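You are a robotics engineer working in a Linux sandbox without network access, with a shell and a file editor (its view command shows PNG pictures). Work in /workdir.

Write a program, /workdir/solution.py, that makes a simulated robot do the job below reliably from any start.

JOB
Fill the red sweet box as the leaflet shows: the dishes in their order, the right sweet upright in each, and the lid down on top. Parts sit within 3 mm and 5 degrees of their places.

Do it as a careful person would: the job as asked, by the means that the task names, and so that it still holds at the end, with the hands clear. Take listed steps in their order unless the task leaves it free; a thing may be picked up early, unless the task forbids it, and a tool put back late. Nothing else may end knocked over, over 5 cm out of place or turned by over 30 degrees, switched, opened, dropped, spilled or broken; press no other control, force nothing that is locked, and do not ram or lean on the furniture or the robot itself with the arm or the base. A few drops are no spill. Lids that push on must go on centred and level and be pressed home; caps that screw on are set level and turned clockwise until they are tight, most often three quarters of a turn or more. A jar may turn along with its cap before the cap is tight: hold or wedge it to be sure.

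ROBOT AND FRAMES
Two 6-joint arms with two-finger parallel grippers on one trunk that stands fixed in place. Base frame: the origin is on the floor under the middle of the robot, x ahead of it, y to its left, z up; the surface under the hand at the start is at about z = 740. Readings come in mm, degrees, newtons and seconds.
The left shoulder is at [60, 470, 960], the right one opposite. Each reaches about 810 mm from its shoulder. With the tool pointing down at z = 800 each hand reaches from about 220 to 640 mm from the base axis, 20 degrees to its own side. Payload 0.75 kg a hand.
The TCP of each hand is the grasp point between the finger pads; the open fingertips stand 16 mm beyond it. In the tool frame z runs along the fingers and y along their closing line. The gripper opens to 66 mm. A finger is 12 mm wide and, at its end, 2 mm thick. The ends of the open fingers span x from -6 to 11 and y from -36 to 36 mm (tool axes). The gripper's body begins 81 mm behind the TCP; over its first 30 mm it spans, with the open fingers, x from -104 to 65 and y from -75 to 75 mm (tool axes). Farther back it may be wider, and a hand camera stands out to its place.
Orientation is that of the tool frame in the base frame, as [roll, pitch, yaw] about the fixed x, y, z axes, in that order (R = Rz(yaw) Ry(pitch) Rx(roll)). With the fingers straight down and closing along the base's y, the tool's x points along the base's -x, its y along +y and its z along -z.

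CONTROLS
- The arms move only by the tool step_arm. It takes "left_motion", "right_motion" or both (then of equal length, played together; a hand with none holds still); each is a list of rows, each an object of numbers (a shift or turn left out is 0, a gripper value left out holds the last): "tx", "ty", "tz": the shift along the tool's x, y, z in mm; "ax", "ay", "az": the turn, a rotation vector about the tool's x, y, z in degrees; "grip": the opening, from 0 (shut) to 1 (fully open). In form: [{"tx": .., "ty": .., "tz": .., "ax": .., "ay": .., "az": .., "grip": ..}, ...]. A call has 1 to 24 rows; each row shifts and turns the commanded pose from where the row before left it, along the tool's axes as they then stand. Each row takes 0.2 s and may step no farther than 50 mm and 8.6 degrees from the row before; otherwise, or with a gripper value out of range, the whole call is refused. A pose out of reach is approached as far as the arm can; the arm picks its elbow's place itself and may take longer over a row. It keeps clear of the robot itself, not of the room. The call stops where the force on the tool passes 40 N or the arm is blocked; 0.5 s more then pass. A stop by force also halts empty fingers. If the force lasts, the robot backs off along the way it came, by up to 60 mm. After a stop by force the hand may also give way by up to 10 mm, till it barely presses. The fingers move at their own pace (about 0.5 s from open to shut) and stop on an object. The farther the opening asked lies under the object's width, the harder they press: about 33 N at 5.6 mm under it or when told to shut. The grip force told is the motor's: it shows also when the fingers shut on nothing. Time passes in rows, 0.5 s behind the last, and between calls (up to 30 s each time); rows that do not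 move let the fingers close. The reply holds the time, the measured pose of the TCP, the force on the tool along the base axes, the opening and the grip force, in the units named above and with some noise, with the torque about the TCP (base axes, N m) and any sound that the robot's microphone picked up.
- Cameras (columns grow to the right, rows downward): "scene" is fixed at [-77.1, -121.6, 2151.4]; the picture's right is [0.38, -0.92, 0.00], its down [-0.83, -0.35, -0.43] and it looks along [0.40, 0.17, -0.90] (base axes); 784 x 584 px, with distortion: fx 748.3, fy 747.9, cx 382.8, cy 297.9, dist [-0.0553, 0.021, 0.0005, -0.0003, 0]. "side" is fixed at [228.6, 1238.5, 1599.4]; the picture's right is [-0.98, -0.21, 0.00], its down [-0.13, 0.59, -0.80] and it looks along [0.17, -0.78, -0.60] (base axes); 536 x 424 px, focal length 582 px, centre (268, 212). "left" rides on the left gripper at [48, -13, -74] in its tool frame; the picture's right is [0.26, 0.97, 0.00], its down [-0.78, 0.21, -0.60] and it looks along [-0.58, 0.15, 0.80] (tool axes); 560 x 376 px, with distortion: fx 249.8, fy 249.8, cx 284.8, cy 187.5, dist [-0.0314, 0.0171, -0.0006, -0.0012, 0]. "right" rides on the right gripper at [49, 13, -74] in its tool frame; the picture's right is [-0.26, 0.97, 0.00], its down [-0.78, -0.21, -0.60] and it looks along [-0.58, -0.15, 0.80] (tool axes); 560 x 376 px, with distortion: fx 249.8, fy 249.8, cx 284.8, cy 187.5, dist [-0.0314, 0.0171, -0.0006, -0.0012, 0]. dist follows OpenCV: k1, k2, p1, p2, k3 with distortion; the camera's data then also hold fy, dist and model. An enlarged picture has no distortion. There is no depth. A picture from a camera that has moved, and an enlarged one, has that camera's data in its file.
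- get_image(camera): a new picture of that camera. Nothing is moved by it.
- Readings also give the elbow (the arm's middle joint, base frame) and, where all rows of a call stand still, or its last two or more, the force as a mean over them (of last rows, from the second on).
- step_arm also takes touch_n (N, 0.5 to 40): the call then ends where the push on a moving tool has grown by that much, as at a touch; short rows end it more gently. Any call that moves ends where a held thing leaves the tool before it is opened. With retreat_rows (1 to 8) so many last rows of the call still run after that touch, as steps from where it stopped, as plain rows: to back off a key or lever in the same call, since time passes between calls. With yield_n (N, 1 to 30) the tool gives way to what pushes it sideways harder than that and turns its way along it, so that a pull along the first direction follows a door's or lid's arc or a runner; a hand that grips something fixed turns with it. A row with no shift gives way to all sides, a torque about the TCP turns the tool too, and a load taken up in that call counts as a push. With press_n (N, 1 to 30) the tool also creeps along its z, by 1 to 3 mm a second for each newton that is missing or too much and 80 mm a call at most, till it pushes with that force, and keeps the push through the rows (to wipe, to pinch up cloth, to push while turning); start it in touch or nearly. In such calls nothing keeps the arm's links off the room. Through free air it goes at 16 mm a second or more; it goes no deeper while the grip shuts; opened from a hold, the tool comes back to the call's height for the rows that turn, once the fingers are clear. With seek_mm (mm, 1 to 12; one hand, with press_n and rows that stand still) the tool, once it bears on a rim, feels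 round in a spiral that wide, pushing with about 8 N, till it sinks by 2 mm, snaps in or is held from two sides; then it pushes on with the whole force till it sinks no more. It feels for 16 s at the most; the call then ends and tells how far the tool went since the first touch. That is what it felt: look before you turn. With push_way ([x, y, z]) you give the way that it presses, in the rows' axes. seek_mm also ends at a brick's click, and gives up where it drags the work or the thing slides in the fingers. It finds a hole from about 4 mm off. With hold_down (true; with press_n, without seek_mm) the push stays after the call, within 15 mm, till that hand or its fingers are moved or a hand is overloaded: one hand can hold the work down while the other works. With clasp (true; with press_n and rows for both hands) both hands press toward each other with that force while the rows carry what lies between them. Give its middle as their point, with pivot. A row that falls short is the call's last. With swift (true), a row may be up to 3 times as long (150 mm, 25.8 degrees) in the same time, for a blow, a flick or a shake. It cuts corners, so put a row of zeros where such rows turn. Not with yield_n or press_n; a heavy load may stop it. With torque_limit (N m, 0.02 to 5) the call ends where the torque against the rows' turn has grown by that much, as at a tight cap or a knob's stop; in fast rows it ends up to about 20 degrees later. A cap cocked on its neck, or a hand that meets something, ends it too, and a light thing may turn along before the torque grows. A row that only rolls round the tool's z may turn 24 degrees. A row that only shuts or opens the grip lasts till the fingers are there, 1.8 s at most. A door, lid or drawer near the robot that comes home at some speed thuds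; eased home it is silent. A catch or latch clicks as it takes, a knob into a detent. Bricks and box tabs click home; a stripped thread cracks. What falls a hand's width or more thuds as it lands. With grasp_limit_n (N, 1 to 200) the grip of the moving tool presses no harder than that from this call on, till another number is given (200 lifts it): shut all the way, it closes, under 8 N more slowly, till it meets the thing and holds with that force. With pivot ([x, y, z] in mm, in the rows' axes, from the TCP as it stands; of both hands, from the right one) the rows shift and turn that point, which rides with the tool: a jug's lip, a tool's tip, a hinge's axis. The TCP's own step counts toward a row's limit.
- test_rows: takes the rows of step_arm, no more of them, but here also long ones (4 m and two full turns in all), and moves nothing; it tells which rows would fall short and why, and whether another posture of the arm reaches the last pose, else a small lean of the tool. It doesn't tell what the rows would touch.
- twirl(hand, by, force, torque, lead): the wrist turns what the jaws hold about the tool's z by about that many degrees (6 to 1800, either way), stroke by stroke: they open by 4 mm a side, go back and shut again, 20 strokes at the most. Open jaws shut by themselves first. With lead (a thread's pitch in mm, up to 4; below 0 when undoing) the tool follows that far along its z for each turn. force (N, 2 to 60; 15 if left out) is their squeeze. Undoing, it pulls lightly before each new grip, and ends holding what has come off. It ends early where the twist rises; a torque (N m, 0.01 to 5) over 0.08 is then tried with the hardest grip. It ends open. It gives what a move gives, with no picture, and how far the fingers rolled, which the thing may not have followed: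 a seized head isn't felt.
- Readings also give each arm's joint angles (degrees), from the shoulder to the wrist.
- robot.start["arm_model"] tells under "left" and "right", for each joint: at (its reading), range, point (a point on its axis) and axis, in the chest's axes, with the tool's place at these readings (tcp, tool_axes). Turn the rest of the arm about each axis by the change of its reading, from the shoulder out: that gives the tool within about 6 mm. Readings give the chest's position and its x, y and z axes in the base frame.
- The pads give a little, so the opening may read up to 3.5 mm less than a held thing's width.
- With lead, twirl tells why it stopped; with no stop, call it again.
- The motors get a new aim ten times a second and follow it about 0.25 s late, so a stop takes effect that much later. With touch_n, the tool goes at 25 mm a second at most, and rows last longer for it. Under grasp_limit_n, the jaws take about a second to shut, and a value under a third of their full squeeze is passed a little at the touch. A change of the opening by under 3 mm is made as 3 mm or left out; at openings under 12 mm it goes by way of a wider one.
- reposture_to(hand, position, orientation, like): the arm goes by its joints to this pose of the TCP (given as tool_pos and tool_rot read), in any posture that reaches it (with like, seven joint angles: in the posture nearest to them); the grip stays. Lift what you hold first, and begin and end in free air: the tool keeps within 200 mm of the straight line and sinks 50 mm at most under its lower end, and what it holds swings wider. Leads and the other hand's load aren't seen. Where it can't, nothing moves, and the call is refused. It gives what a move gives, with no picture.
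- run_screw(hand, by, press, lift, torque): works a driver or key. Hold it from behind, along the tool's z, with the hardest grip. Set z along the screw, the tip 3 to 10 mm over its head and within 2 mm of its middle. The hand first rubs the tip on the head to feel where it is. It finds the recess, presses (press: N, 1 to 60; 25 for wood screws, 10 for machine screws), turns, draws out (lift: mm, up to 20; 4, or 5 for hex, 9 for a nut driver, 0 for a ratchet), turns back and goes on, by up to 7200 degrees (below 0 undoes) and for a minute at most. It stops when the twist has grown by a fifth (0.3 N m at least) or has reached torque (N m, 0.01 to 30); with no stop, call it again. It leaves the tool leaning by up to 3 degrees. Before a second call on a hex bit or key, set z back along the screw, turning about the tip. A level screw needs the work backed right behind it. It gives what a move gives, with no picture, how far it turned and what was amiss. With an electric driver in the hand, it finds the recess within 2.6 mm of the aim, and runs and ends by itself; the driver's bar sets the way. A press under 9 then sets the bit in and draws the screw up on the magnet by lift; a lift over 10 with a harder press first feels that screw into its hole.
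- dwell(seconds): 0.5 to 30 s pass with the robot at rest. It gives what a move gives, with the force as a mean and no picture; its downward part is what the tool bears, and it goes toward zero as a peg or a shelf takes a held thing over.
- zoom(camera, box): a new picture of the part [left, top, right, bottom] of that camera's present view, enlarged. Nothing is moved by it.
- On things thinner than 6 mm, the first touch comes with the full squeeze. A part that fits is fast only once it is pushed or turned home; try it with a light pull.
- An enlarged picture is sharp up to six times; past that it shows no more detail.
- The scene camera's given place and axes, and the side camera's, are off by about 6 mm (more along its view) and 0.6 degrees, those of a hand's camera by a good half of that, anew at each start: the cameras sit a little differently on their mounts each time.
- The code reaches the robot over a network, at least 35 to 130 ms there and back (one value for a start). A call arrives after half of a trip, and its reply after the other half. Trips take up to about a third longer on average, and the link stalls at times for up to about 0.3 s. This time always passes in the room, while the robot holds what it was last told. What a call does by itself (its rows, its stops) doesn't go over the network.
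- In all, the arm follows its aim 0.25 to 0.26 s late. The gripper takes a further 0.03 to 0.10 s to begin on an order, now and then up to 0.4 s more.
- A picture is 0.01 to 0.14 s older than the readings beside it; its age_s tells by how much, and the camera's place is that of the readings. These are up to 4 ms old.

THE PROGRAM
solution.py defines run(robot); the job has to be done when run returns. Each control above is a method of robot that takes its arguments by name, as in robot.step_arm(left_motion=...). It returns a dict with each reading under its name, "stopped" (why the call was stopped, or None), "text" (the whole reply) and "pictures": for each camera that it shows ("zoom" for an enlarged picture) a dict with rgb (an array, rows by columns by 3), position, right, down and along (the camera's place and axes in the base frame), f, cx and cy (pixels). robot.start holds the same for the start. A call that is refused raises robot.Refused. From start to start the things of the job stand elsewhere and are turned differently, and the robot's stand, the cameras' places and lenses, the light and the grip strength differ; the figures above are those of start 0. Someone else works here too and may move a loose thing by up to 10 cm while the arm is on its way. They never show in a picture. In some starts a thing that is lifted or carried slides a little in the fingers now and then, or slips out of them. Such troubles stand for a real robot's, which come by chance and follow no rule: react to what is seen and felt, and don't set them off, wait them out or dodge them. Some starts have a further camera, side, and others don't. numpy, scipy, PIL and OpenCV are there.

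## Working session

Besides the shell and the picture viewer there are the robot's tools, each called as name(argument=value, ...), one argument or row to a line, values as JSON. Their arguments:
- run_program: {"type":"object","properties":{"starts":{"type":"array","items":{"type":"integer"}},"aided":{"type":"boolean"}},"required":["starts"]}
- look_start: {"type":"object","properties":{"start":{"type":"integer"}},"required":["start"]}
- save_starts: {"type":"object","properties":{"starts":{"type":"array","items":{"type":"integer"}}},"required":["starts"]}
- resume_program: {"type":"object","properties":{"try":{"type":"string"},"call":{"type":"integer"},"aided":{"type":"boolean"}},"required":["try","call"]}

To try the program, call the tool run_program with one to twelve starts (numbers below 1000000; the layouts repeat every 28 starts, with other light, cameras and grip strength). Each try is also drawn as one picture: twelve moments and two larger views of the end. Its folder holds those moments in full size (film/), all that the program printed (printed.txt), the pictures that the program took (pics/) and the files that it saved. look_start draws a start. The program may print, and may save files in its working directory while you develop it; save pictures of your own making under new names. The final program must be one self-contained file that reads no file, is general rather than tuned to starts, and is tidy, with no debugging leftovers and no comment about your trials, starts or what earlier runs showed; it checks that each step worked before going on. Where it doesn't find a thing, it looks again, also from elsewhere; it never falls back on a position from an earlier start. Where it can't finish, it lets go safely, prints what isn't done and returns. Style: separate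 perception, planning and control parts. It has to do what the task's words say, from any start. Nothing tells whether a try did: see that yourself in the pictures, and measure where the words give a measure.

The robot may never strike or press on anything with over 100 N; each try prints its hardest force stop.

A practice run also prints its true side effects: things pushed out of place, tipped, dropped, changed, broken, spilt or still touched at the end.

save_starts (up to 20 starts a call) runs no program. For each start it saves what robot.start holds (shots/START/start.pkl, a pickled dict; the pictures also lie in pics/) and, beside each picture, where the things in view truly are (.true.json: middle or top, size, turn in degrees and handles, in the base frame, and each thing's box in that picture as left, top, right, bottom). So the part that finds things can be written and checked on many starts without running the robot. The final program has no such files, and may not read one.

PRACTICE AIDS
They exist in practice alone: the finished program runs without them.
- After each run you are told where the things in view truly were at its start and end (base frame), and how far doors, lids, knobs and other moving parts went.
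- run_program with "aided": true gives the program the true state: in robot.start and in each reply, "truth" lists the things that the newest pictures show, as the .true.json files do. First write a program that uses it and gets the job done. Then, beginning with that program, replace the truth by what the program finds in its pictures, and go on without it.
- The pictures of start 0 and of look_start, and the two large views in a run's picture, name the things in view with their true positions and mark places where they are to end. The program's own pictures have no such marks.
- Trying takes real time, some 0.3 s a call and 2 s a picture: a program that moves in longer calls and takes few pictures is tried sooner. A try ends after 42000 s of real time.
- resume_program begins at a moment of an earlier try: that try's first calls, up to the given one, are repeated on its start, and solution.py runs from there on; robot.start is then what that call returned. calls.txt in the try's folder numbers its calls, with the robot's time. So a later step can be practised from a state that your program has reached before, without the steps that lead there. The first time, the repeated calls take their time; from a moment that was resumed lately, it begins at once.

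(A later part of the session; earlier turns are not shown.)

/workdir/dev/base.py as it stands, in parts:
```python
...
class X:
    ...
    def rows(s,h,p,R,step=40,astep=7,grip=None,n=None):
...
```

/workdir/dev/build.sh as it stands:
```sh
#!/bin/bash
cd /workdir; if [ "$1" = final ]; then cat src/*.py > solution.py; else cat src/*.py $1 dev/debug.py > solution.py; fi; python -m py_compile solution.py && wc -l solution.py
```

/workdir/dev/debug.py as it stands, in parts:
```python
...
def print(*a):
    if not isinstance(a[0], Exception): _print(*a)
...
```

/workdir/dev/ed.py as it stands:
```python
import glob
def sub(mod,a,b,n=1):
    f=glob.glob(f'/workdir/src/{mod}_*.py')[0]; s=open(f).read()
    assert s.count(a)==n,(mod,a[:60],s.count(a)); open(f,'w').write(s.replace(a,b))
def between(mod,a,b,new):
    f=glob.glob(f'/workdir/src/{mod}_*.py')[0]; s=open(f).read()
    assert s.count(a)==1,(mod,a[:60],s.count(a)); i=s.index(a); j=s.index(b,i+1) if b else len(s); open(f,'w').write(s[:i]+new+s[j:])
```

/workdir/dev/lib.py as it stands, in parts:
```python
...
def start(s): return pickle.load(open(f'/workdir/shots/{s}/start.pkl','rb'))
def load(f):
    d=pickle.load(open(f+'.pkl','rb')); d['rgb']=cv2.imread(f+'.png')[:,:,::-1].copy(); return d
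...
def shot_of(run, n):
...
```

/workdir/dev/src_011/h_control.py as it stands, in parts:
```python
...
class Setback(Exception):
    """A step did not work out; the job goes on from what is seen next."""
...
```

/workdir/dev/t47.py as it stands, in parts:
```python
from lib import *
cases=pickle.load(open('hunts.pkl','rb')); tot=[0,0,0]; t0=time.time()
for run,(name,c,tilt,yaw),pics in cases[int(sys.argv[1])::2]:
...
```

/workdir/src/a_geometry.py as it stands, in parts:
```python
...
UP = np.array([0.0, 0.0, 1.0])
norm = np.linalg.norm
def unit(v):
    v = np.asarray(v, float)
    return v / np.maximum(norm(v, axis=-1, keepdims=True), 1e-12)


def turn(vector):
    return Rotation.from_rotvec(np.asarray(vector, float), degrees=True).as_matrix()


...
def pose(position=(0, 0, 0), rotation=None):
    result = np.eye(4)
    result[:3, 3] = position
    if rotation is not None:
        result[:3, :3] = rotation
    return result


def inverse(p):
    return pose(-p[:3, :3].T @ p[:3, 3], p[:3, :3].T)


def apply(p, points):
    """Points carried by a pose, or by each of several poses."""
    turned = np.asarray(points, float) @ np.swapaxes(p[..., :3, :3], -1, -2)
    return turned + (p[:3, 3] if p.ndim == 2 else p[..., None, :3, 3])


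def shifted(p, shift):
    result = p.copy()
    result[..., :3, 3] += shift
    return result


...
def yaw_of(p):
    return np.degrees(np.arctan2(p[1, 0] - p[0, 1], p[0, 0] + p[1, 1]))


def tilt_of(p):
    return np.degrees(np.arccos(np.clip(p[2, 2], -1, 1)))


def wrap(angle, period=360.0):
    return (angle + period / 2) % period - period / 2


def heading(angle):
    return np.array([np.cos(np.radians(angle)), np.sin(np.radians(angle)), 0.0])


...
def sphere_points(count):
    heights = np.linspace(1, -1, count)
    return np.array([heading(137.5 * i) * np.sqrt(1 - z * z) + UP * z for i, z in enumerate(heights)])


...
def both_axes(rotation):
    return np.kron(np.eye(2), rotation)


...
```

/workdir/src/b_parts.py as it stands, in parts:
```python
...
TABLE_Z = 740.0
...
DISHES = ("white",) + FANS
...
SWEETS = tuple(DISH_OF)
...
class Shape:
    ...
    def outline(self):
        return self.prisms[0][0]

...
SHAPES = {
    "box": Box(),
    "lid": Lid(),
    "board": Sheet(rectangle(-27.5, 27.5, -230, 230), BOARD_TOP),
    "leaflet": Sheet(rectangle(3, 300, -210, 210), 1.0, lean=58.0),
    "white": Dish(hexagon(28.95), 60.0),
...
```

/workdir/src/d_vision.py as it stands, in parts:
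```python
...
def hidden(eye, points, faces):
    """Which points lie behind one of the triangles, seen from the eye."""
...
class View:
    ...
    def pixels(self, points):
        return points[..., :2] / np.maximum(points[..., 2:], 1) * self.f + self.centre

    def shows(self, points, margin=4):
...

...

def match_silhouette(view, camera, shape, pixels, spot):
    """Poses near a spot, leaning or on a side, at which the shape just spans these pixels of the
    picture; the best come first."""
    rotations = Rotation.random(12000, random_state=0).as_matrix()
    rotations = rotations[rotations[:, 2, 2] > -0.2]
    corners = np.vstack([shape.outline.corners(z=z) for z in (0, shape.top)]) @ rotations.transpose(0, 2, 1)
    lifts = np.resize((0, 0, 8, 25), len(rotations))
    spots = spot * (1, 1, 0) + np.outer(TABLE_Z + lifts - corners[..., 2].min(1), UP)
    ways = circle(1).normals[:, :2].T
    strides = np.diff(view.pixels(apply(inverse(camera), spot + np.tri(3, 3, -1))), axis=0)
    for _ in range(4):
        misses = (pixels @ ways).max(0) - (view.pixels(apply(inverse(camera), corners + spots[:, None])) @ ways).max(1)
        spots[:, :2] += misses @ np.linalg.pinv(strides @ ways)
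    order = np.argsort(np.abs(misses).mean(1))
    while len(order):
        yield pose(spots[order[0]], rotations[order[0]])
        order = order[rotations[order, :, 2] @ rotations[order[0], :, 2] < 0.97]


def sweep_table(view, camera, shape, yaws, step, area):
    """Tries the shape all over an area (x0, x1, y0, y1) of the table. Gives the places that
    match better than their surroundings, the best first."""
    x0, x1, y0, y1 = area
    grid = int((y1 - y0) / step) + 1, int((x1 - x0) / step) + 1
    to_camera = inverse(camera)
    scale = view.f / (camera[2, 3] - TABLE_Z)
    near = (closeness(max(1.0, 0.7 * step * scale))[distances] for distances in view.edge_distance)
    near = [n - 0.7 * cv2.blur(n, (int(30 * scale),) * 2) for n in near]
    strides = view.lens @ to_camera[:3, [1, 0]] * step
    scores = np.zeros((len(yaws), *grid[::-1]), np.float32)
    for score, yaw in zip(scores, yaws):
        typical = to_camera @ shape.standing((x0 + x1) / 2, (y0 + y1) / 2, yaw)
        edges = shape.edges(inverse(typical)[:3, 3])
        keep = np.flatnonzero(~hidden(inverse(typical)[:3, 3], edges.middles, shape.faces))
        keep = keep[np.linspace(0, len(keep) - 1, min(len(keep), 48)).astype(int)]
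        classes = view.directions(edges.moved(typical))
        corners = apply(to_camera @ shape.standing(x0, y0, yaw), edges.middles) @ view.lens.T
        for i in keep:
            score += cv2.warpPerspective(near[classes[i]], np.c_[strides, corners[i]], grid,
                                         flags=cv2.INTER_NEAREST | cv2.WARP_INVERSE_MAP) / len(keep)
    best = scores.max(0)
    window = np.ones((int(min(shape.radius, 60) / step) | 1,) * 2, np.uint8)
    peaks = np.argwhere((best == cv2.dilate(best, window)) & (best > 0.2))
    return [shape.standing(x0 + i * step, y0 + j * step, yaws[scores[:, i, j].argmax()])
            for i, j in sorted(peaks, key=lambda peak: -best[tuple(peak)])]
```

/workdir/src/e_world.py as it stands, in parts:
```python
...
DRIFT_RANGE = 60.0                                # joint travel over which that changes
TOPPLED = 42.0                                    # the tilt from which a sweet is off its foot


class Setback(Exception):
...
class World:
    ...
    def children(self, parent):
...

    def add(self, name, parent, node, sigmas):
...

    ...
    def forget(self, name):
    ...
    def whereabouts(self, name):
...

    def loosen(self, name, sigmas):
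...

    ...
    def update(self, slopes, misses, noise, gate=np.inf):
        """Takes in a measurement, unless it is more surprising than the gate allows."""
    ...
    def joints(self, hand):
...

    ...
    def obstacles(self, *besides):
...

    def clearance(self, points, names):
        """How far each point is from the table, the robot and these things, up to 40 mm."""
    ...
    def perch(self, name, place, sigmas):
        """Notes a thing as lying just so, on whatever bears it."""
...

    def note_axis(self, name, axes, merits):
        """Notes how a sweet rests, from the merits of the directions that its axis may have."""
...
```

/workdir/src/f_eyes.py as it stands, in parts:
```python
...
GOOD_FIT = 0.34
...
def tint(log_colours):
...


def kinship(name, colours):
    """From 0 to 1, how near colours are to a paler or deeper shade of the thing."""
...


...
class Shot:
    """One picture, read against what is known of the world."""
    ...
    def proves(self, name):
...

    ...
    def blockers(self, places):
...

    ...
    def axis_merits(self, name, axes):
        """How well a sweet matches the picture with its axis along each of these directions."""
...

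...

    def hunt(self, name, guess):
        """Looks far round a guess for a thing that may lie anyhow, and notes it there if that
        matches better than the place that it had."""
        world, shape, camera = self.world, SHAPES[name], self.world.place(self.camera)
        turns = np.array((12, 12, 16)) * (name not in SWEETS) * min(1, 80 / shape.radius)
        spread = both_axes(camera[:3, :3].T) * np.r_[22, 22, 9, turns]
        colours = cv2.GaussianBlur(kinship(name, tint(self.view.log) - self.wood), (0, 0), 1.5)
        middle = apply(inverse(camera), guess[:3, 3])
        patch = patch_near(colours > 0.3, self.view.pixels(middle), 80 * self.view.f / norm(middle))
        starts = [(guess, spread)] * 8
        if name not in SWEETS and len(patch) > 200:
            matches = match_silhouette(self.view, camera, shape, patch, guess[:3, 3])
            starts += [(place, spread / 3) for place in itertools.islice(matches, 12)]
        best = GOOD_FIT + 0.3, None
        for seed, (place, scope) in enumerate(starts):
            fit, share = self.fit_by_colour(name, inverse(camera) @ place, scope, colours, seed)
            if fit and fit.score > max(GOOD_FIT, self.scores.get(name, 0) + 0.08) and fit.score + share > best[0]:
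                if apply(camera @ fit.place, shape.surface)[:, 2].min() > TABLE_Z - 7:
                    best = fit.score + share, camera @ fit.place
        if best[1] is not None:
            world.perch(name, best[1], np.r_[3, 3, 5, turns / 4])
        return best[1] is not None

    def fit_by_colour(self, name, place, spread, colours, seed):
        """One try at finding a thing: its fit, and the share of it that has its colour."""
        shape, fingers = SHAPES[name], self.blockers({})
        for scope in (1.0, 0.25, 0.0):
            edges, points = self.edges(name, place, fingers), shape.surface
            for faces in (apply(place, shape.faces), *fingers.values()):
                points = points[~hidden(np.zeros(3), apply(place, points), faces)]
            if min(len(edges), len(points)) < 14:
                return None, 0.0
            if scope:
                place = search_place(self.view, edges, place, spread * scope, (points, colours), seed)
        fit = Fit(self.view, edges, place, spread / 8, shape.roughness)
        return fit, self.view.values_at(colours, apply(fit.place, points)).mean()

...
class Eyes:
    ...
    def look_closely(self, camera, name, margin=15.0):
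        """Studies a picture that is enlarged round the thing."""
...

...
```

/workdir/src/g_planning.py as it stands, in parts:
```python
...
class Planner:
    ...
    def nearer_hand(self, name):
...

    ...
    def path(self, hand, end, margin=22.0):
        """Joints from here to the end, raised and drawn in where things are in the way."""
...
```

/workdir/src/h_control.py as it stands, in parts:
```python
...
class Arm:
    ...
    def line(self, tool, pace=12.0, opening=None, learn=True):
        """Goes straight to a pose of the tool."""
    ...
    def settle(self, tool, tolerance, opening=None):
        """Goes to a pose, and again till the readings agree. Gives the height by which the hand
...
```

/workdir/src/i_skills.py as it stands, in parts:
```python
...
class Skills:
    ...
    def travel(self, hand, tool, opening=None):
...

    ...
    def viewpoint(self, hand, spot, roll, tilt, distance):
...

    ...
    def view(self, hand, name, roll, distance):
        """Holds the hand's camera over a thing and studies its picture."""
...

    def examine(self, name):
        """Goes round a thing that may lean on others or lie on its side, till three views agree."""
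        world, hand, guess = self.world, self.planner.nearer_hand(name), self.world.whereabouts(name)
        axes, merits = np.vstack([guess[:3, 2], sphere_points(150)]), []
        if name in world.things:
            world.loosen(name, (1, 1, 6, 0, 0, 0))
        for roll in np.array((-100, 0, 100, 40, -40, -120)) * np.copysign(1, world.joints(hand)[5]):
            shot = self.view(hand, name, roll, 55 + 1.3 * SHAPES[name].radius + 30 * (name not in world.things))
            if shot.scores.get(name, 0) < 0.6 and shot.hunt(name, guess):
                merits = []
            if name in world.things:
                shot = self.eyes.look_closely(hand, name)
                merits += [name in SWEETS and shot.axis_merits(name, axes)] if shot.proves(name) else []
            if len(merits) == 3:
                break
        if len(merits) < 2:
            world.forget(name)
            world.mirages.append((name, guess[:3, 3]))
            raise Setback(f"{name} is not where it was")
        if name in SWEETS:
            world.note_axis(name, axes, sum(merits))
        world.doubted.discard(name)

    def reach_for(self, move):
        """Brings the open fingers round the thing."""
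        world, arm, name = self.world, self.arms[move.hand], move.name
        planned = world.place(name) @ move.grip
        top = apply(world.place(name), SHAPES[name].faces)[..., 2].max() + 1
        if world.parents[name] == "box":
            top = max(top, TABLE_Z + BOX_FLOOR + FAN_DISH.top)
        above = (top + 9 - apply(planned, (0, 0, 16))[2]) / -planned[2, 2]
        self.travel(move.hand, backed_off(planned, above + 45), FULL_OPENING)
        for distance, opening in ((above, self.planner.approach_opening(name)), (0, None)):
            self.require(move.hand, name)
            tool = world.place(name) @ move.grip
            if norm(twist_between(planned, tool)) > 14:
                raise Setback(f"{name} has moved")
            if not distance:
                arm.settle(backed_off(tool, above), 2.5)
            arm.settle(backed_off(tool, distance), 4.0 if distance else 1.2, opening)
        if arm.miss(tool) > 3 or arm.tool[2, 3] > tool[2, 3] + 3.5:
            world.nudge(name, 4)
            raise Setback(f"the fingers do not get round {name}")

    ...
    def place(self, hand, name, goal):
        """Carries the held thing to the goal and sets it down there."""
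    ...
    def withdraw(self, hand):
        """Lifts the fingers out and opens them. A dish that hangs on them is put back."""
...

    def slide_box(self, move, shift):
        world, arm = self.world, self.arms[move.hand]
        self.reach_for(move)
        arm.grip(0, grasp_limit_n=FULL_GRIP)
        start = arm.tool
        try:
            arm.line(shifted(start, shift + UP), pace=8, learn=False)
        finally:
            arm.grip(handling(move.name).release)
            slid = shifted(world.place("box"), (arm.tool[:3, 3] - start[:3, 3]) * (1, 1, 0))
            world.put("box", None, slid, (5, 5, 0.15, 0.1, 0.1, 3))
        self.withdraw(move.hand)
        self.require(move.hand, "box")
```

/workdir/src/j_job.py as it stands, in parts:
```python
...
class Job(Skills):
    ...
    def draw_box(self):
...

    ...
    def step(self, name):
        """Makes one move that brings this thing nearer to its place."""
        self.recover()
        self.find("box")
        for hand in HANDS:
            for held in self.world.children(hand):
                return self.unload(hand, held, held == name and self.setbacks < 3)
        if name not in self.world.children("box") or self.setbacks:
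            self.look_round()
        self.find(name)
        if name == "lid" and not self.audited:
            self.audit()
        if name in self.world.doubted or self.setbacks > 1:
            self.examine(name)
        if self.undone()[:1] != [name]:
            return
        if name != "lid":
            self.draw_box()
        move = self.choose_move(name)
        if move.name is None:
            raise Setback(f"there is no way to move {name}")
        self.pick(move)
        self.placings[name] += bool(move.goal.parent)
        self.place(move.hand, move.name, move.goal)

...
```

```bash
cd /workdir/dev && cat > t48.py <<'E'
from lib import *
cases=pickle.load(open('hunts.pkl','rb')); R=[]
fb=Shot.fit_by_colour; pn=patch_near; cur={}
def patch_near(*a): cur['patch']=pn(*a); return cur['patch']
def f(s,name,place,spread,colours,seed):
    fit,share=fb(s,name,place,spread,colours,seed)
    if fit:
        p=s.world.place(s.camera)@fit.place; m=np.zeros(colours.shape,np.uint8)
        cv2.fillConvexPoly(m,cv2.convexHull(s.view.pixels(apply(fit.place,SHAPES[name].faces.reshape(-1,3))).round().astype(np.int32)),1)
        P=cur['patch']; cover=m[P[:,1],P[:,0]].mean() if len(P) else 0
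        e=norm(apply(p,UP*12.8)+cur['off']-cur['c'])
        cur['rows'].append((seed,fit.score,len(fit.edges),share,cover,tilt_of(p),apply(p,SHAPES[name].surface)[:,2].min()-740,e,e<11 and abs(tilt_of(p)-cur['tilt'])<8, s.world.clearance(apply(p,SHAPES[name].surface),s.world.obstacles(name)).min()))
    return fit,share
Shot.fit_by_colour=f
for run,(name,c,tilt,yaw),pics in cases[int(sys.argv[1])::2]:
    k=0
    for n in pics:
        if k>=7: break
        try: s=shot_of(run,n)
        except Exception as e: continue
        w=s.world; guess=s.meta['hunt'][1]
        if norm(guess[:2,3]-c[:2])>110: continue
        k+=1; cur.update(c=c,tilt=tilt,rows=[],off=np.array(s.meta['truth']['box']['centre'])-w.place('box')[:3,3]-UP*8 if 'box' in w.things else 0)
        s.hunt(name,guess); R.append((run,name,tilt,n,np.array(cur['rows'],float)))
pickle.dump(R,open(f'cands{sys.argv[1]}.pkl','wb'))
E
python t48.py 0 & python t48.py 1; wait; cat > t49.py <<'E'
import pickle,numpy as np
np.set_printoptions(precision=2,suppress=True,linewidth=200)
R=pickle.load(open('cands0.pkl','rb'))+pickle.load(open('cands1.pkl','rb'))
fmt=lambda r:f'#{r[0]:.0f} s{r[1]:.2f} n{r[2]:.0f} sh{r[3]:.2f} cv{r[4]:.2f} t{r[5]:.0f} z{r[6]:.0f} e{r[7]:.0f}'
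for run,name,tilt,n,A in R:
    A=A[A[:,6]>-7]; m=(A[:,1]-.25)*np.sqrt(A[:,2]/70)*2+A[:,3]*.5+A[:,4]; ok=A[:,8]>0
    print(run[-4:],name,tilt,n,'OK',fmt(A[ok][m[ok].argmax()]) if ok.any() else '-','| BAD',fmt(A[~ok][m[~ok].argmax()]) if (~ok).any() else '-','' if ok[m.argmax()] else '<<<')
E
python t49.py
```

```text
Traceback (most recent call last):
  File "/workdir/dev/t48.py", line 24, in <module>
    s.hunt(name,guess); R.append((run,name,tilt,n,np.array(cur['rows'],float)))
    ~~~~~~^^^^^^^^^^^^
  File "/workdir/src/f_eyes.py", line 258, in hunt
    fit, share = self.fit_by_colour(name, inverse(camera) @ place, scope, colours, seed)
                 ~~~~~~~~~~~~~~~~~~^^^^^^^^^^^^^^^^^^^^^^^^^^^^^^^^^^^^^^^^^^^^^^^^^^^^^
  File "/workdir/dev/t48.py", line 10, in f
    P=cur['patch']; cover=m[P[:,1],P[:,0]].mean() if len(P) else 0
      ~~~^^^^^^^^^
KeyError: 'patch'
Traceback (most recent call last):
  File "/workdir/dev/t48.py", line 24, in <module>
    s.hunt(name,guess); R.append((run,name,tilt,n,np.array(cur['rows'],float)))
    ~~~~~~^^^^^^^^^^^^
  File "/workdir/src/f_eyes.py", line 258, in hunt
    fit, share = self.fit_by_colour(name, inverse(camera) @ place, scope, colours, seed)
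                 ~~~~~~~~~~~~~~~~~~^^^^^^^^^^^^^^^^^^^^^^^^^^^^^^^^^^^^^^^^^^^^^^^^^^^^^
  File "/workdir/dev/t48.py", line 10, in f
    P=cur['patch']; cover=m[P[:,1],P[:,0]].mean() if len(P) else 0
      ~~~^^^^^^^^^
KeyError: 'patch'
Traceback (most recent call last):
  File "/workdir/dev/t49.py", line 3, in <module>
    R=pickle.load(open('cands0.pkl','rb'))+pickle.load(open('cands1.pkl','rb'))
                  ~~~~^^^^^^^^^^^^^^^^^^^
FileNotFoundError: [Errno 2] No such file or directory: 'cands0.pkl'
```

```bash
cd /workdir/dev && sed -i 's/^Shot.fit_by_colour=f/Shot.fit_by_colour=f; import lib; lib.patch_near=patch_near/' t48.py; python t48.py 0 & python t48.py 1; wait; python t49.py
```

```text
rt33 pink 36 136 OK #13 s0.48 n82 sh0.85 cv0.99 t36 z-0 e2 | BAD #19 s0.37 n86 sh0.87 cv0.95 t20 z-3 e4 
rt33 pink 36 138 OK - | BAD #8 s0.52 n56 sh0.73 cv0.82 t52 z-0 e8 <<<
rt47 white 17 115 OK #1 s0.57 n62 sh0.86 cv0.91 t17 z3 e3 | BAD #4 s0.47 n62 sh0.88 cv0.87 t13 z-5 e13 
rt47 white 17 117 OK - | BAD #13 s0.24 n62 sh0.82 cv0.64 t35 z30 e34 <<<
art4 white 0 400 OK #3 s0.77 n75 sh0.07 cv0.00 t1 z5 e0 | BAD #15 s0.67 n42 sh0.05 cv0.16 t78 z6 e70 
rt10 pink 0 72 OK #5 s0.60 n81 sh0.53 cv1.00 t2 z-1 e1 | BAD #9 s0.63 n56 sh0.64 cv0.83 t64 z20 e48 
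rt10 pink 0 74 OK #4 s0.57 n100 sh0.73 cv1.00 t3 z-3 e2 | BAD #8 s0.86 n18 sh0.72 cv0.66 t84 z-5 e20 
rt16 green 0 49 OK #3 s0.57 n80 sh0.33 cv1.00 t3 z-0 e1 | BAD #8 s0.66 n56 sh0.49 cv0.78 t64 z-2 e23 
rt16 green 0 53 OK - | BAD #11 s0.43 n56 sh0.61 cv0.74 t72 z-1 e31 <<<
rt16 green 0 55 OK #5 s0.56 n91 sh0.24 cv1.00 t2 z-3 e4 | BAD #12 s0.62 n18 sh0.19 cv0.84 t82 z-3 e20 
art7 blue 0 252 OK #4 s0.78 n97 sh0.49 cv1.00 t1 z4 e1 | BAD #9 s0.53 n56 sh0.54 cv0.79 t72 z-1 e25 
rt33 yellow 31 99 OK #18 s0.53 n90 sh0.91 cv0.91 t27 z0 e3 | BAD #15 s0.33 n80 sh0.84 cv0.87 t18 z5 e6 
rt33 yellow 31 101 OK #7 s0.61 n100 sh0.96 cv0.69 t30 z-0 e2 | BAD #1 s0.50 n107 sh0.97 cv0.68 t16 z1 e5 
rt33 yellow 31 103 OK - | BAD #17 s0.35 n77 sh0.67 cv0.77 t48 z27 e41 <<<
rt33 green 25 302 OK - | BAD #16 s0.56 n56 sh0.62 cv0.56 t92 z-4 e15 <<<
rt33 green 25 304 OK - | BAD #11 s0.65 n14 sh0.79 cv0.81 t96 z5 e25 <<<
rt33 green 25 306 OK #8 s0.67 n83 sh0.71 cv0.97 t23 z9 e4 | BAD #16 s0.89 n18 sh0.72 cv0.90 t102 z-1 e5 
rt33 green 25 308 OK - | BAD #14 s0.26 n62 sh0.65 cv0.95 t92 z-4 e9 <<<
rt33 green 25 318 OK - | BAD #12 s0.74 n18 sh0.80 cv0.63 t95 z-6 e8 <<<
rt33 green 25 320 OK #5 s0.17 n48 sh0.56 cv0.94 t27 z4 e5 | BAD #8 s0.93 n18 sh0.76 cv0.89 t94 z-1 e17 <<<
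rt33 green 25 322 OK #8 s0.71 n83 sh0.70 cv0.97 t23 z7 e5 | BAD #15 s0.93 n18 sh0.72 cv0.92 t101 z-0 e5 
rt35 orange 90 188 OK #10 s0.58 n18 sh0.62 cv0.86 t87 z-6 e7 | BAD #11 s0.39 n18 sh0.70 cv0.83 t99 z7 e20 
rt35 orange 90 189 OK #18 s0.35 n18 sh0.65 cv0.89 t91 z-2 e8 | BAD #16 s0.30 n56 sh0.71 cv0.69 t84 z-6 e19 
rt35 orange 90 190 OK #12 s0.35 n18 sh0.62 cv0.93 t88 z6 e9 | BAD #18 s0.43 n18 sh0.71 cv0.65 t79 z-2 e19 
rt35 orange 90 191 OK #8 s0.18 n56 sh0.67 cv0.85 t95 z-3 e5 | BAD #9 s0.42 n56 sh0.73 cv0.71 t82 z-6 e21 <<<
rt35 orange 90 192 OK #11 s0.40 n18 sh0.68 cv0.92 t90 z-7 e6 | BAD #10 s0.48 n18 sh0.63 cv0.93 t90 z1 e12 <<<
rt35 orange 90 193 OK #18 s0.65 n18 sh0.60 cv0.92 t88 z-2 e7 | BAD #14 s0.66 n18 sh0.62 cv0.85 t85 z3 e16 
rt47 yellow 31 160 OK #18 s0.41 n90 sh0.90 cv0.96 t27 z-3 e2 | BAD #15 s0.33 n71 sh0.78 cv0.93 t46 z-0 e6 
rt47 yellow 31 162 OK - | BAD #18 s0.31 n69 sh0.72 cv0.78 t62 z25 e33 <<<
rt47 yellow 31 164 OK - | BAD #8 s0.20 n82 sh0.71 cv0.80 t52 z26 e51 <<<
rt47 white 0 498 OK - | BAD #1 s0.39 n62 sh0.72 cv0.21 t19 z-1 e66 <<<
rt47 white 0 500 OK #6 s0.54 n55 sh0.71 cv0.00 t0 z3 e3 | BAD #11 s0.20 n42 sh0.50 cv0.74 t77 z0 e51 <<<
rt15 purple 0 98 OK #3 s0.57 n76 sh0.65 cv1.00 t1 z-1 e3 | BAD #8 s0.93 n16 sh0.82 cv0.71 t67 z4 e27 
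rt15 purple 0 100 OK #14 s0.56 n84 sh0.83 cv0.99 t1 z-6 e8 | BAD #8 s0.95 n18 sh0.84 cv0.61 t52 z-2 e31 
rt15 purple 0 102 OK #5 s0.59 n65 sh0.66 cv1.00 t1 z-1 e3 | BAD #14 s0.68 n18 sh0.80 cv0.91 t104 z-5 e14 
rt15 purple 0 106 OK #3 s0.58 n64 sh0.66 cv1.00 t1 z-2 e3 | BAD #10 s0.68 n18 sh0.81 cv0.86 t102 z-0 e20 
rt15 purple 0 108 OK #13 s0.48 n81 sh0.83 cv0.98 t6 z-5 e4 | BAD #8 s0.95 n18 sh0.85 cv0.59 t52 z-6 e25 
rt15 purple 0 110 OK #0 s0.58 n70 sh0.65 cv1.00 t0 z-0 e3 | BAD #11 s0.49 n43 sh0.77 cv0.67 t66 z-2 e25 
rt15 purple 0 114 OK #0 s0.56 n78 sh0.66 cv1.00 t1 z-1 e4 | BAD #8 s0.93 n17 sh0.81 cv0.70 t67 z6 e30 
rt13 pink 0 146 OK #4 s0.70 n104 sh0.53 cv1.00 t7 z-3 e2 | BAD #12 s0.79 n18 sh0.52 cv0.80 t106 z2 e28 
rt16 purple 0 138 OK #7 s0.69 n84 sh0.34 cv1.00 t1 z6 e2 | BAD #13 s0.47 n44 sh0.53 cv0.76 t58 z-1 e28 
art7 purple 33 783 OK #11 s0.49 n73 sh0.70 cv0.99 t34 z-1 e3 | BAD #8 s0.50 n81 sh0.73 cv0.97 t22 z-7 e12 <<<
art7 purple 33 785 OK #12 s0.40 n81 sh0.71 cv0.96 t26 z-2 e6 | BAD #13 s0.42 n81 sh0.78 cv1.00 t47 z1 e5 <<<
art7 purple 33 787 OK #17 s0.38 n72 sh0.82 cv0.97 t39 z-3 e2 | BAD #13 s0.35 n80 sh0.82 cv0.96 t18 z2 e4 
art7 purple 33 789 OK #12 s0.24 n71 sh0.83 cv0.94 t39 z0 e3 | BAD #13 s0.46 n97 sh0.84 cv0.98 t17 z-1 e4 <<<
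art7 purple 33 791 OK #13 s0.52 n90 sh0.84 cv0.97 t30 z-6 e9 | BAD #8 s0.45 n90 sh0.84 cv0.99 t45 z4 e7 
art7 purple 33 793 OK #15 s0.46 n81 sh0.70 cv0.96 t32 z1 e8 | BAD #18 s0.40 n71 sh0.70 cv0.98 t43 z2 e6 
```

```bash
cd /workdir/dev && cat > e.py <<'E'
from ed import *
between('d','def match_silhouette','def sweep_table','''def match_planes(shape, planes):
    """The pose, leaning or on a side, at which the shape just touches these planes (normal and
    distance) from within, and the share of them that it touches."""
    random = np.random.default_rng(0)
    corners = np.vstack([shape.outline.corners(0.7, z) for z in (1, shape.top)])
    normals, distances = planes[:, :3], planes[:, 3]
    rotations = Rotation.from_quat(random.normal(size=(9000, 4))).as_matrix()
    for scatter in (6, 3, 1.5, 0):
        rotations = rotations[rotations[:, 2, 2] > -0.3]
        gaps = distances - (corners @ rotations.transpose(0, 2, 1) @ normals.T).max(1)
        trust = np.ones_like(gaps)
        for width in (20, 10, 5, 3, 3):
            pulls = normals.T * trust[:, None] ** 2
            spots = np.linalg.solve(pulls @ normals, pulls @ gaps[..., None])[..., 0]
            trust = 1 / (1 + ((gaps - spots @ normals.T) / width) ** 2)
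        best = np.argsort(-trust.mean(1))[:40]
        match = pose(spots[best[0]], rotations[best[0]]), trust[best[0]].mean()
        rotations = turn(random.normal(size=(1200, 3)) * scatter) @ rotations[np.resize(best, 1200)]
    return match


''')
between('f','    def hunt(self','    def fit_by_colour','''    def colour_map(self, name):
        return cv2.GaussianBlur(kinship(name, tint(self.view.log) - self.wood), (0, 0), 1.5)

    def grazing_planes(self, name, guess):
        """Planes through the camera that graze the patch of a thing's colour near a guess."""
        view, camera = self.view, self.world.place(self.camera)
        middle = apply(inverse(camera), guess[:3, 3])
        patch = patch_near(self.colour_map(name) > 0.3, view.pixels(middle), 80 * view.f / norm(middle))
        if len(patch) < 200:
            return []
        ways = np.array([heading(angle) for angle in range(0, 360, 15)])
        rays = np.c_[(patch - view.centre) / view.f, np.ones(len(patch))]
        rays = rays[(rays @ ways.T).argmax(0)]
        beside = (rays + ways * 0.01) * middle[2]
        clear = view.shows(beside) & ~hidden(np.zeros(3), beside, self.blockers({})[self.hand])
        normals = unit(np.cross(np.cross(UP, ways), rays))[clear] @ camera[:3, :3].T
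        return list(np.c_[normals, normals @ camera[:3, 3]])

    def hunt(self, name, guess):
        """Looks far round a guess for a thing that may lean a little, and notes it there if that
        matches better than the place that it had."""
        world, shape, camera = self.world, SHAPES[name], self.world.place(self.camera)
        turns = np.array((12, 12, 16)) * (name not in SWEETS) * min(1, 80 / shape.radius)
        spread = both_axes(camera[:3, :3].T) * np.r_[22, 22, 9, turns]
        colours = self.colour_map(name)
        best = GOOD_FIT + 0.3, None
        for seed in range(8):
            fit, share = self.fit_by_colour(name, inverse(camera) @ guess, spread, colours, seed)
            if fit and fit.score > max(GOOD_FIT, self.scores.get(name, 0) + 0.08) and fit.score + share > best[0]:
                if apply(camera @ fit.place, shape.surface)[:, 2].min() > TABLE_Z - 7:
                    best = fit.score + share, camera @ fit.place
        if best[1] is not None:
            world.perch(name, best[1], np.r_[3, 3, 5, turns / 4])
        return best[1] is not None

''')
E
python e.py; cat > t50.py <<'E'
from lib import *
cases=pickle.load(open('hunts.pkl','rb'))
for run,(name,c,tilt,yaw),pics in cases[int(sys.argv[1])::2]:
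    groups={}
    for n in pics:
        try: s=shot_of(run,n)
        except Exception as e: continue
        w=s.world; guess=s.meta['hunt'][1]
        off=np.array(s.meta['truth']['box']['centre'])-w.place('box')[:3,3]-UP*8 if 'box' in w.things else 0
        groups.setdefault(guess.tobytes(),[]).append((n,s.grazing_planes(name,guess),norm(guess[:2,3]-c[:2])))
    out=[]
    for g in groups.values():
        P=np.array(sum((x[1] for x in g[:6]),[]))
        if len(P)<30: continue
        t0=time.time(); p,q=match_planes(SHAPES[name],P)
        out.append(f"{'GHOST' if g[0][2]>110 else ''}[{len(P)} q{q:.2f} e{norm(apply(p,UP*12.8)+off-c):.0f} t{tilt_of(p):.0f} y{wrap(yaw_of(p)-yaw,SHAPES[name].symmetry):.0f} z{apply(p,SHAPES[name].surface)[:,2].min()-740:.0f}]")
    print(run,name,tilt,c[2],*out,flush=True)
print(time.time()-t0)
E
python t50.py 0 > o0 & python t50.py 1 > o1; wait; cat o0 o1
```

```text
014_start31 pink 0 779.0 GHOST[88 q0.31 e120 t54 y-145 z107] GHOST[95 q0.27 e231 t55 y-9 z195] GHOST[72 q0.31 e148 t37 y-4 z27] GHOST[113 q0.26 e213 t58 y-20 z163] GHOST[113 q0.29 e148 t28 y-4 z56] GHOST[113 q0.27 e178 t59 y-6 z131] GHOST[129 q0.21 e163 t54 y-6 z100] GHOST[102 q0.22 e236 t48 y-137 z213] GHOST[72 q0.37 e133 t53 y-145 z119] GHOST[126 q0.22 e235 t62 y-3 z190] GHOST[72 q0.29 e144 t69 y-122 z120] GHOST[72 q0.29 e133 t67 y-121 z111] GHOST[126 q0.21 e133 t18 y-139 z127]
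014_start33 pink 36 767.0 [48 q0.94 e3 t38 y-1 z-3]
014_start33 orange 31 765.0 GHOST[88 q0.35 e185 t65 y97 z45] GHOST[81 q0.39 e186 t22 y77 z87] GHOST[56 q0.36 e191 t53 y-54 z107]
014_start33 orange 90 769.0 GHOST[139 q0.30 e206 t71 y-130 z69] GHOST[144 q0.32 e198 t38 y176 z73] GHOST[86 q0.34 e168 t63 y16 z48] GHOST[72 q0.37 e195 t60 y-6 z87] GHOST[96 q0.30 e191 t63 y122 z75] GHOST[144 q0.36 e195 t58 y140 z53]
014_start47 white 17 766.0 [37 q0.72 e8 t59 y-18 z-0]
014_start47 pink 0 753.0 GHOST[72 q0.45 e395 t67 y-84 z18] GHOST[100 q0.53 e435 t9 y-139 z-21] GHOST[85 q0.57 e463 t31 y-16 z-27] GHOST[80 q0.40 e405 t25 y43 z-19] GHOST[126 q0.32 e476 t52 y112 z70] GHOST[78 q0.65 e438 t14 y-140 z-25] GHOST[139 q0.29 e457 t90 y-69 z-7] GHOST[67 q0.36 e442 t97 y-129 z56] GHOST[66 q0.45 e449 t62 y-121 z-23] GHOST[89 q0.27 e427 t60 y145 z102] GHOST[63 q0.39 e441 t62 y-132 z62] GHOST[90 q0.46 e439 t13 y-140 z-21]
015_start4 white 0 758.0
017_start10 pink 0 753.0 [48 q0.65 e7 t35 y11 z-18]
017_start16 green 0 753.0 [72 q0.67 e21 t58 y-131 z-3]
018_start7 blue 0 758.0
0.14819121360778809
014_start33 yellow 31 765.0 [69 q0.38 e75 t45 y131 z71]
014_start33 orange 32 766.0 GHOST[95 q0.33 e193 t91 y141 z115] GHOST[97 q0.31 e182 t92 y-74 z92]
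014_start33 green 25 774.0 [77 q0.60 e12 t29 y-0 z-6] [78 q0.67 e3 t30 y-0 z2]
014_start35 orange 90 769.0 [140 q0.89 e2 t89 y-61 z-2] GHOST[133 q0.31 e139 t93 y144 z79] GHOST[72 q0.40 e105 t53 y9 z50] GHOST[72 q0.37 e123 t47 y44 z60] GHOST[134 q0.38 e106 t68 y9 z48] GHOST[72 q0.38 e140 t99 y101 z78] GHOST[72 q0.36 e144 t97 y-100 z94] GHOST[124 q0.37 e103 t63 y10 z44] GHOST[102 q0.38 e118 t43 y-134 z22] GHOST[103 q0.38 e109 t63 y-99 z29] GHOST[127 q0.31 e136 t71 y111 z68] GHOST[67 q0.40 e108 t58 y17 z50] GHOST[72 q0.36 e146 t96 y-102 z98] GHOST[72 q0.41 e138 t87 y-172 z83]
014_start47 yellow 31 765.0 [62 q0.73 e6 t36 y4 z2]
014_start47 white 0 758.0 [43 q0.43 e115 t67 y-12 z56]
016_start15 purple 0 753.0 [56 q0.78 e14 t10 y-1 z-15] [56 q0.80 e14 t6 y0 z-15] [56 q0.79 e14 t8 y-1 z-14] [56 q0.80 e14 t10 y-1 z-15] [56 q0.78 e13 t11 y-1 z-14] [56 q0.78 e13 t11 y-1 z-15] [56 q0.79 e15 t9 y-1 z-16] [56 q0.77 e13 t9 y-1 z-15] [56 q0.78 e15 t10 y-1 z-15] [56 q0.78 e15 t9 y-0 z-16] [56 q0.76 e15 t11 y-1 z-15]
017_start13 pink 0 758.0
017_start16 purple 0 758.0
018_start7 purple 33 766.0 [144 q0.93 e3 t35 y5 z-6] GHOST[60 q0.29 e484 t54 y125 z261]
0.10412073135375977
```

```bash
cd /workdir/dev && cat > e.py <<'E'
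from ed import *
sub('d','''        best = np.argsort(-trust.mean(1))[:40]
        match = pose(spots[best[0]], rotations[best[0]]), trust[best[0]].mean()
''','''        feet = spots[:, 2] + (rotations[:, 2] @ corners.T).min(1) - TABLE_Z
        shares = trust.mean(1) * (-7 < feet) * (feet < 38)
        best = np.argsort(-shares)[:40]
        match = pose(spots[best[0]], rotations[best[0]]), shares[best[0]]
''')
between('i','    def examine(self','    def reach_for','''    def go_round(self, name):
        """Views a thing from several sides, till three views agree. Tells whether its edges were
        found, and gives the planes that graze its colour."""
        world, hand, guess = self.world, self.planner.nearer_hand(name), self.world.whereabouts(name)
        axes, merits, planes = np.vstack([guess[:3, 2], sphere_points(150)]), [], []
        if name in world.things:
            world.loosen(name, (1, 1, 6, 0, 0, 0))
        for roll in np.array((-100, 0, 100, 40, -40, -120)) * np.copysign(1, world.joints(hand)[5]):
            shot = self.view(hand, name, roll, 55 + 1.3 * SHAPES[name].radius + 30 * (name not in world.things))
            if name not in SWEETS:
                planes += shot.grazing_planes(name, guess)
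            if shot.scores.get(name, 0) < 0.6 and shot.hunt(name, guess):
                merits = []
            if name in world.things:
                shot = self.eyes.look_closely(hand, name)
                merits += [name in SWEETS and shot.axis_merits(name, axes)] if shot.proves(name) else []
            if len(merits) == 3:
                break
        if name in SWEETS and len(merits) > 1:
            world.note_axis(name, axes, sum(merits))
        return len(merits) > 1, np.array(planes)

    def examine(self, name):
        """Makes sure of how a thing lies: by its edges, or else by the outline of its colour."""
        world, spot = self.world, self.world.whereabouts(name)[:3, 3]
        for _ in range(2):
            found, planes = self.go_round(name)
            if not found:
                place, share = match_planes(SHAPES[name], planes) if len(planes) > 70 else (None, 0)
                if share < 0.6:
                    break
                world.perch(name, place, (2, 2, 3, 3, 3, 3))
                found = share > 0.82
            if found:
                return world.doubted.discard(name)
        world.forget(name)
        world.mirages.append((name, spot))
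        raise Setback(f"{name} is not where it was")

''')
sub('i','''    def slide_box(''','''    def tip_over(self, name):
        """Pushes a dish that stands on a wall over onto its bottom."""
        hand, place = self.planner.nearer_hand(name), self.world.place(name)
        rim = apply(place, SHAPES[name].outline.corners(z=SHAPES[name].top))
        top = rim[rim[:, 2] > rim[:, 2].max() - 12].mean(0)
        tool = self.viewpoint(hand, top + unit(rim.mean(0) - top) * 12, 0, -10, 0)
        way = -unit(place[:3, 2] * (1, 1, 0))
        self.travel(hand, shifted(tool, UP * 45 - way * 25), 0)
        self.arms[hand].settle(shifted(tool, -way * 25), 2.0)
        self.world.forget(name)
        self.arms[hand].line(shifted(tool, way * 28), pace=6, learn=False)
        self.withdraw(hand)

    def slide_box(''')
sub('j','''        if name != "lid":
            self.draw_box()''','''        if name in DISHES and tilt_of(self.world.place(name)) > ON_EDGE:
            return self.tip_over(name)
        if name != "lid":
            self.draw_box()''')
sub('e','''from which a sweet is off its foot
''','''from which a sweet is off its foot
ON_EDGE = 65.0                                    # the tilt from which a dish stands on a wall
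''')
E
python e.py; cat > drop.py <<'E'


_travel = Skills.travel; _follow_ = Arm.follow; _play = Arm.play; _DROP = dict(seen=set(), cut=None, open=False, rng=None)
def _t(s, hand, tool, opening=None):
    if _DROP['rng'] is None: _DROP['rng'] = np.random.default_rng(int(abs(s.arms[hand].robot.start['left_tool_pos'][0]) * 10) + SEED)
    for name in s.world.children(hand):
        if name not in _DROP['seen'] and _DROP['rng'].random() < (.25 if name != 'lid' else .5):
            _DROP['cut'] = _DROP['rng'].uniform(.3, 1); _DROP['seen'].add(name)
    _travel(s, hand, tool, opening)
def _f(s, path, pace, *a, **k):
    cut, _DROP['cut'] = _DROP['cut'], None
    if not cut: return _follow_(s, path, pace, *a, **k)
    _DROP['open'] = True
    _follow_(s, path[:max(1, int(len(path) * cut))], pace, *a, **k)
    raise Setback('INJECTED DROP')
def _p(s, rows, **k):
    if _DROP['open']: _DROP['open'] = False; rows[max(0, len(rows) - 4)]['grip'] = (s.opening + 14) / 66
    _play(s, rows, **k)
Skills.travel = _t; Arm.follow = _f; Arm.play = _p; SEED = 1
E
./build.sh; grep -n "tool_at\|def viewpoint" ../src/h_control.py | head -3
```

```text
2573 solution.py
111:        if learn and not self.is_held_up(self.world.tool_at(self.hand, path[-1])):
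```

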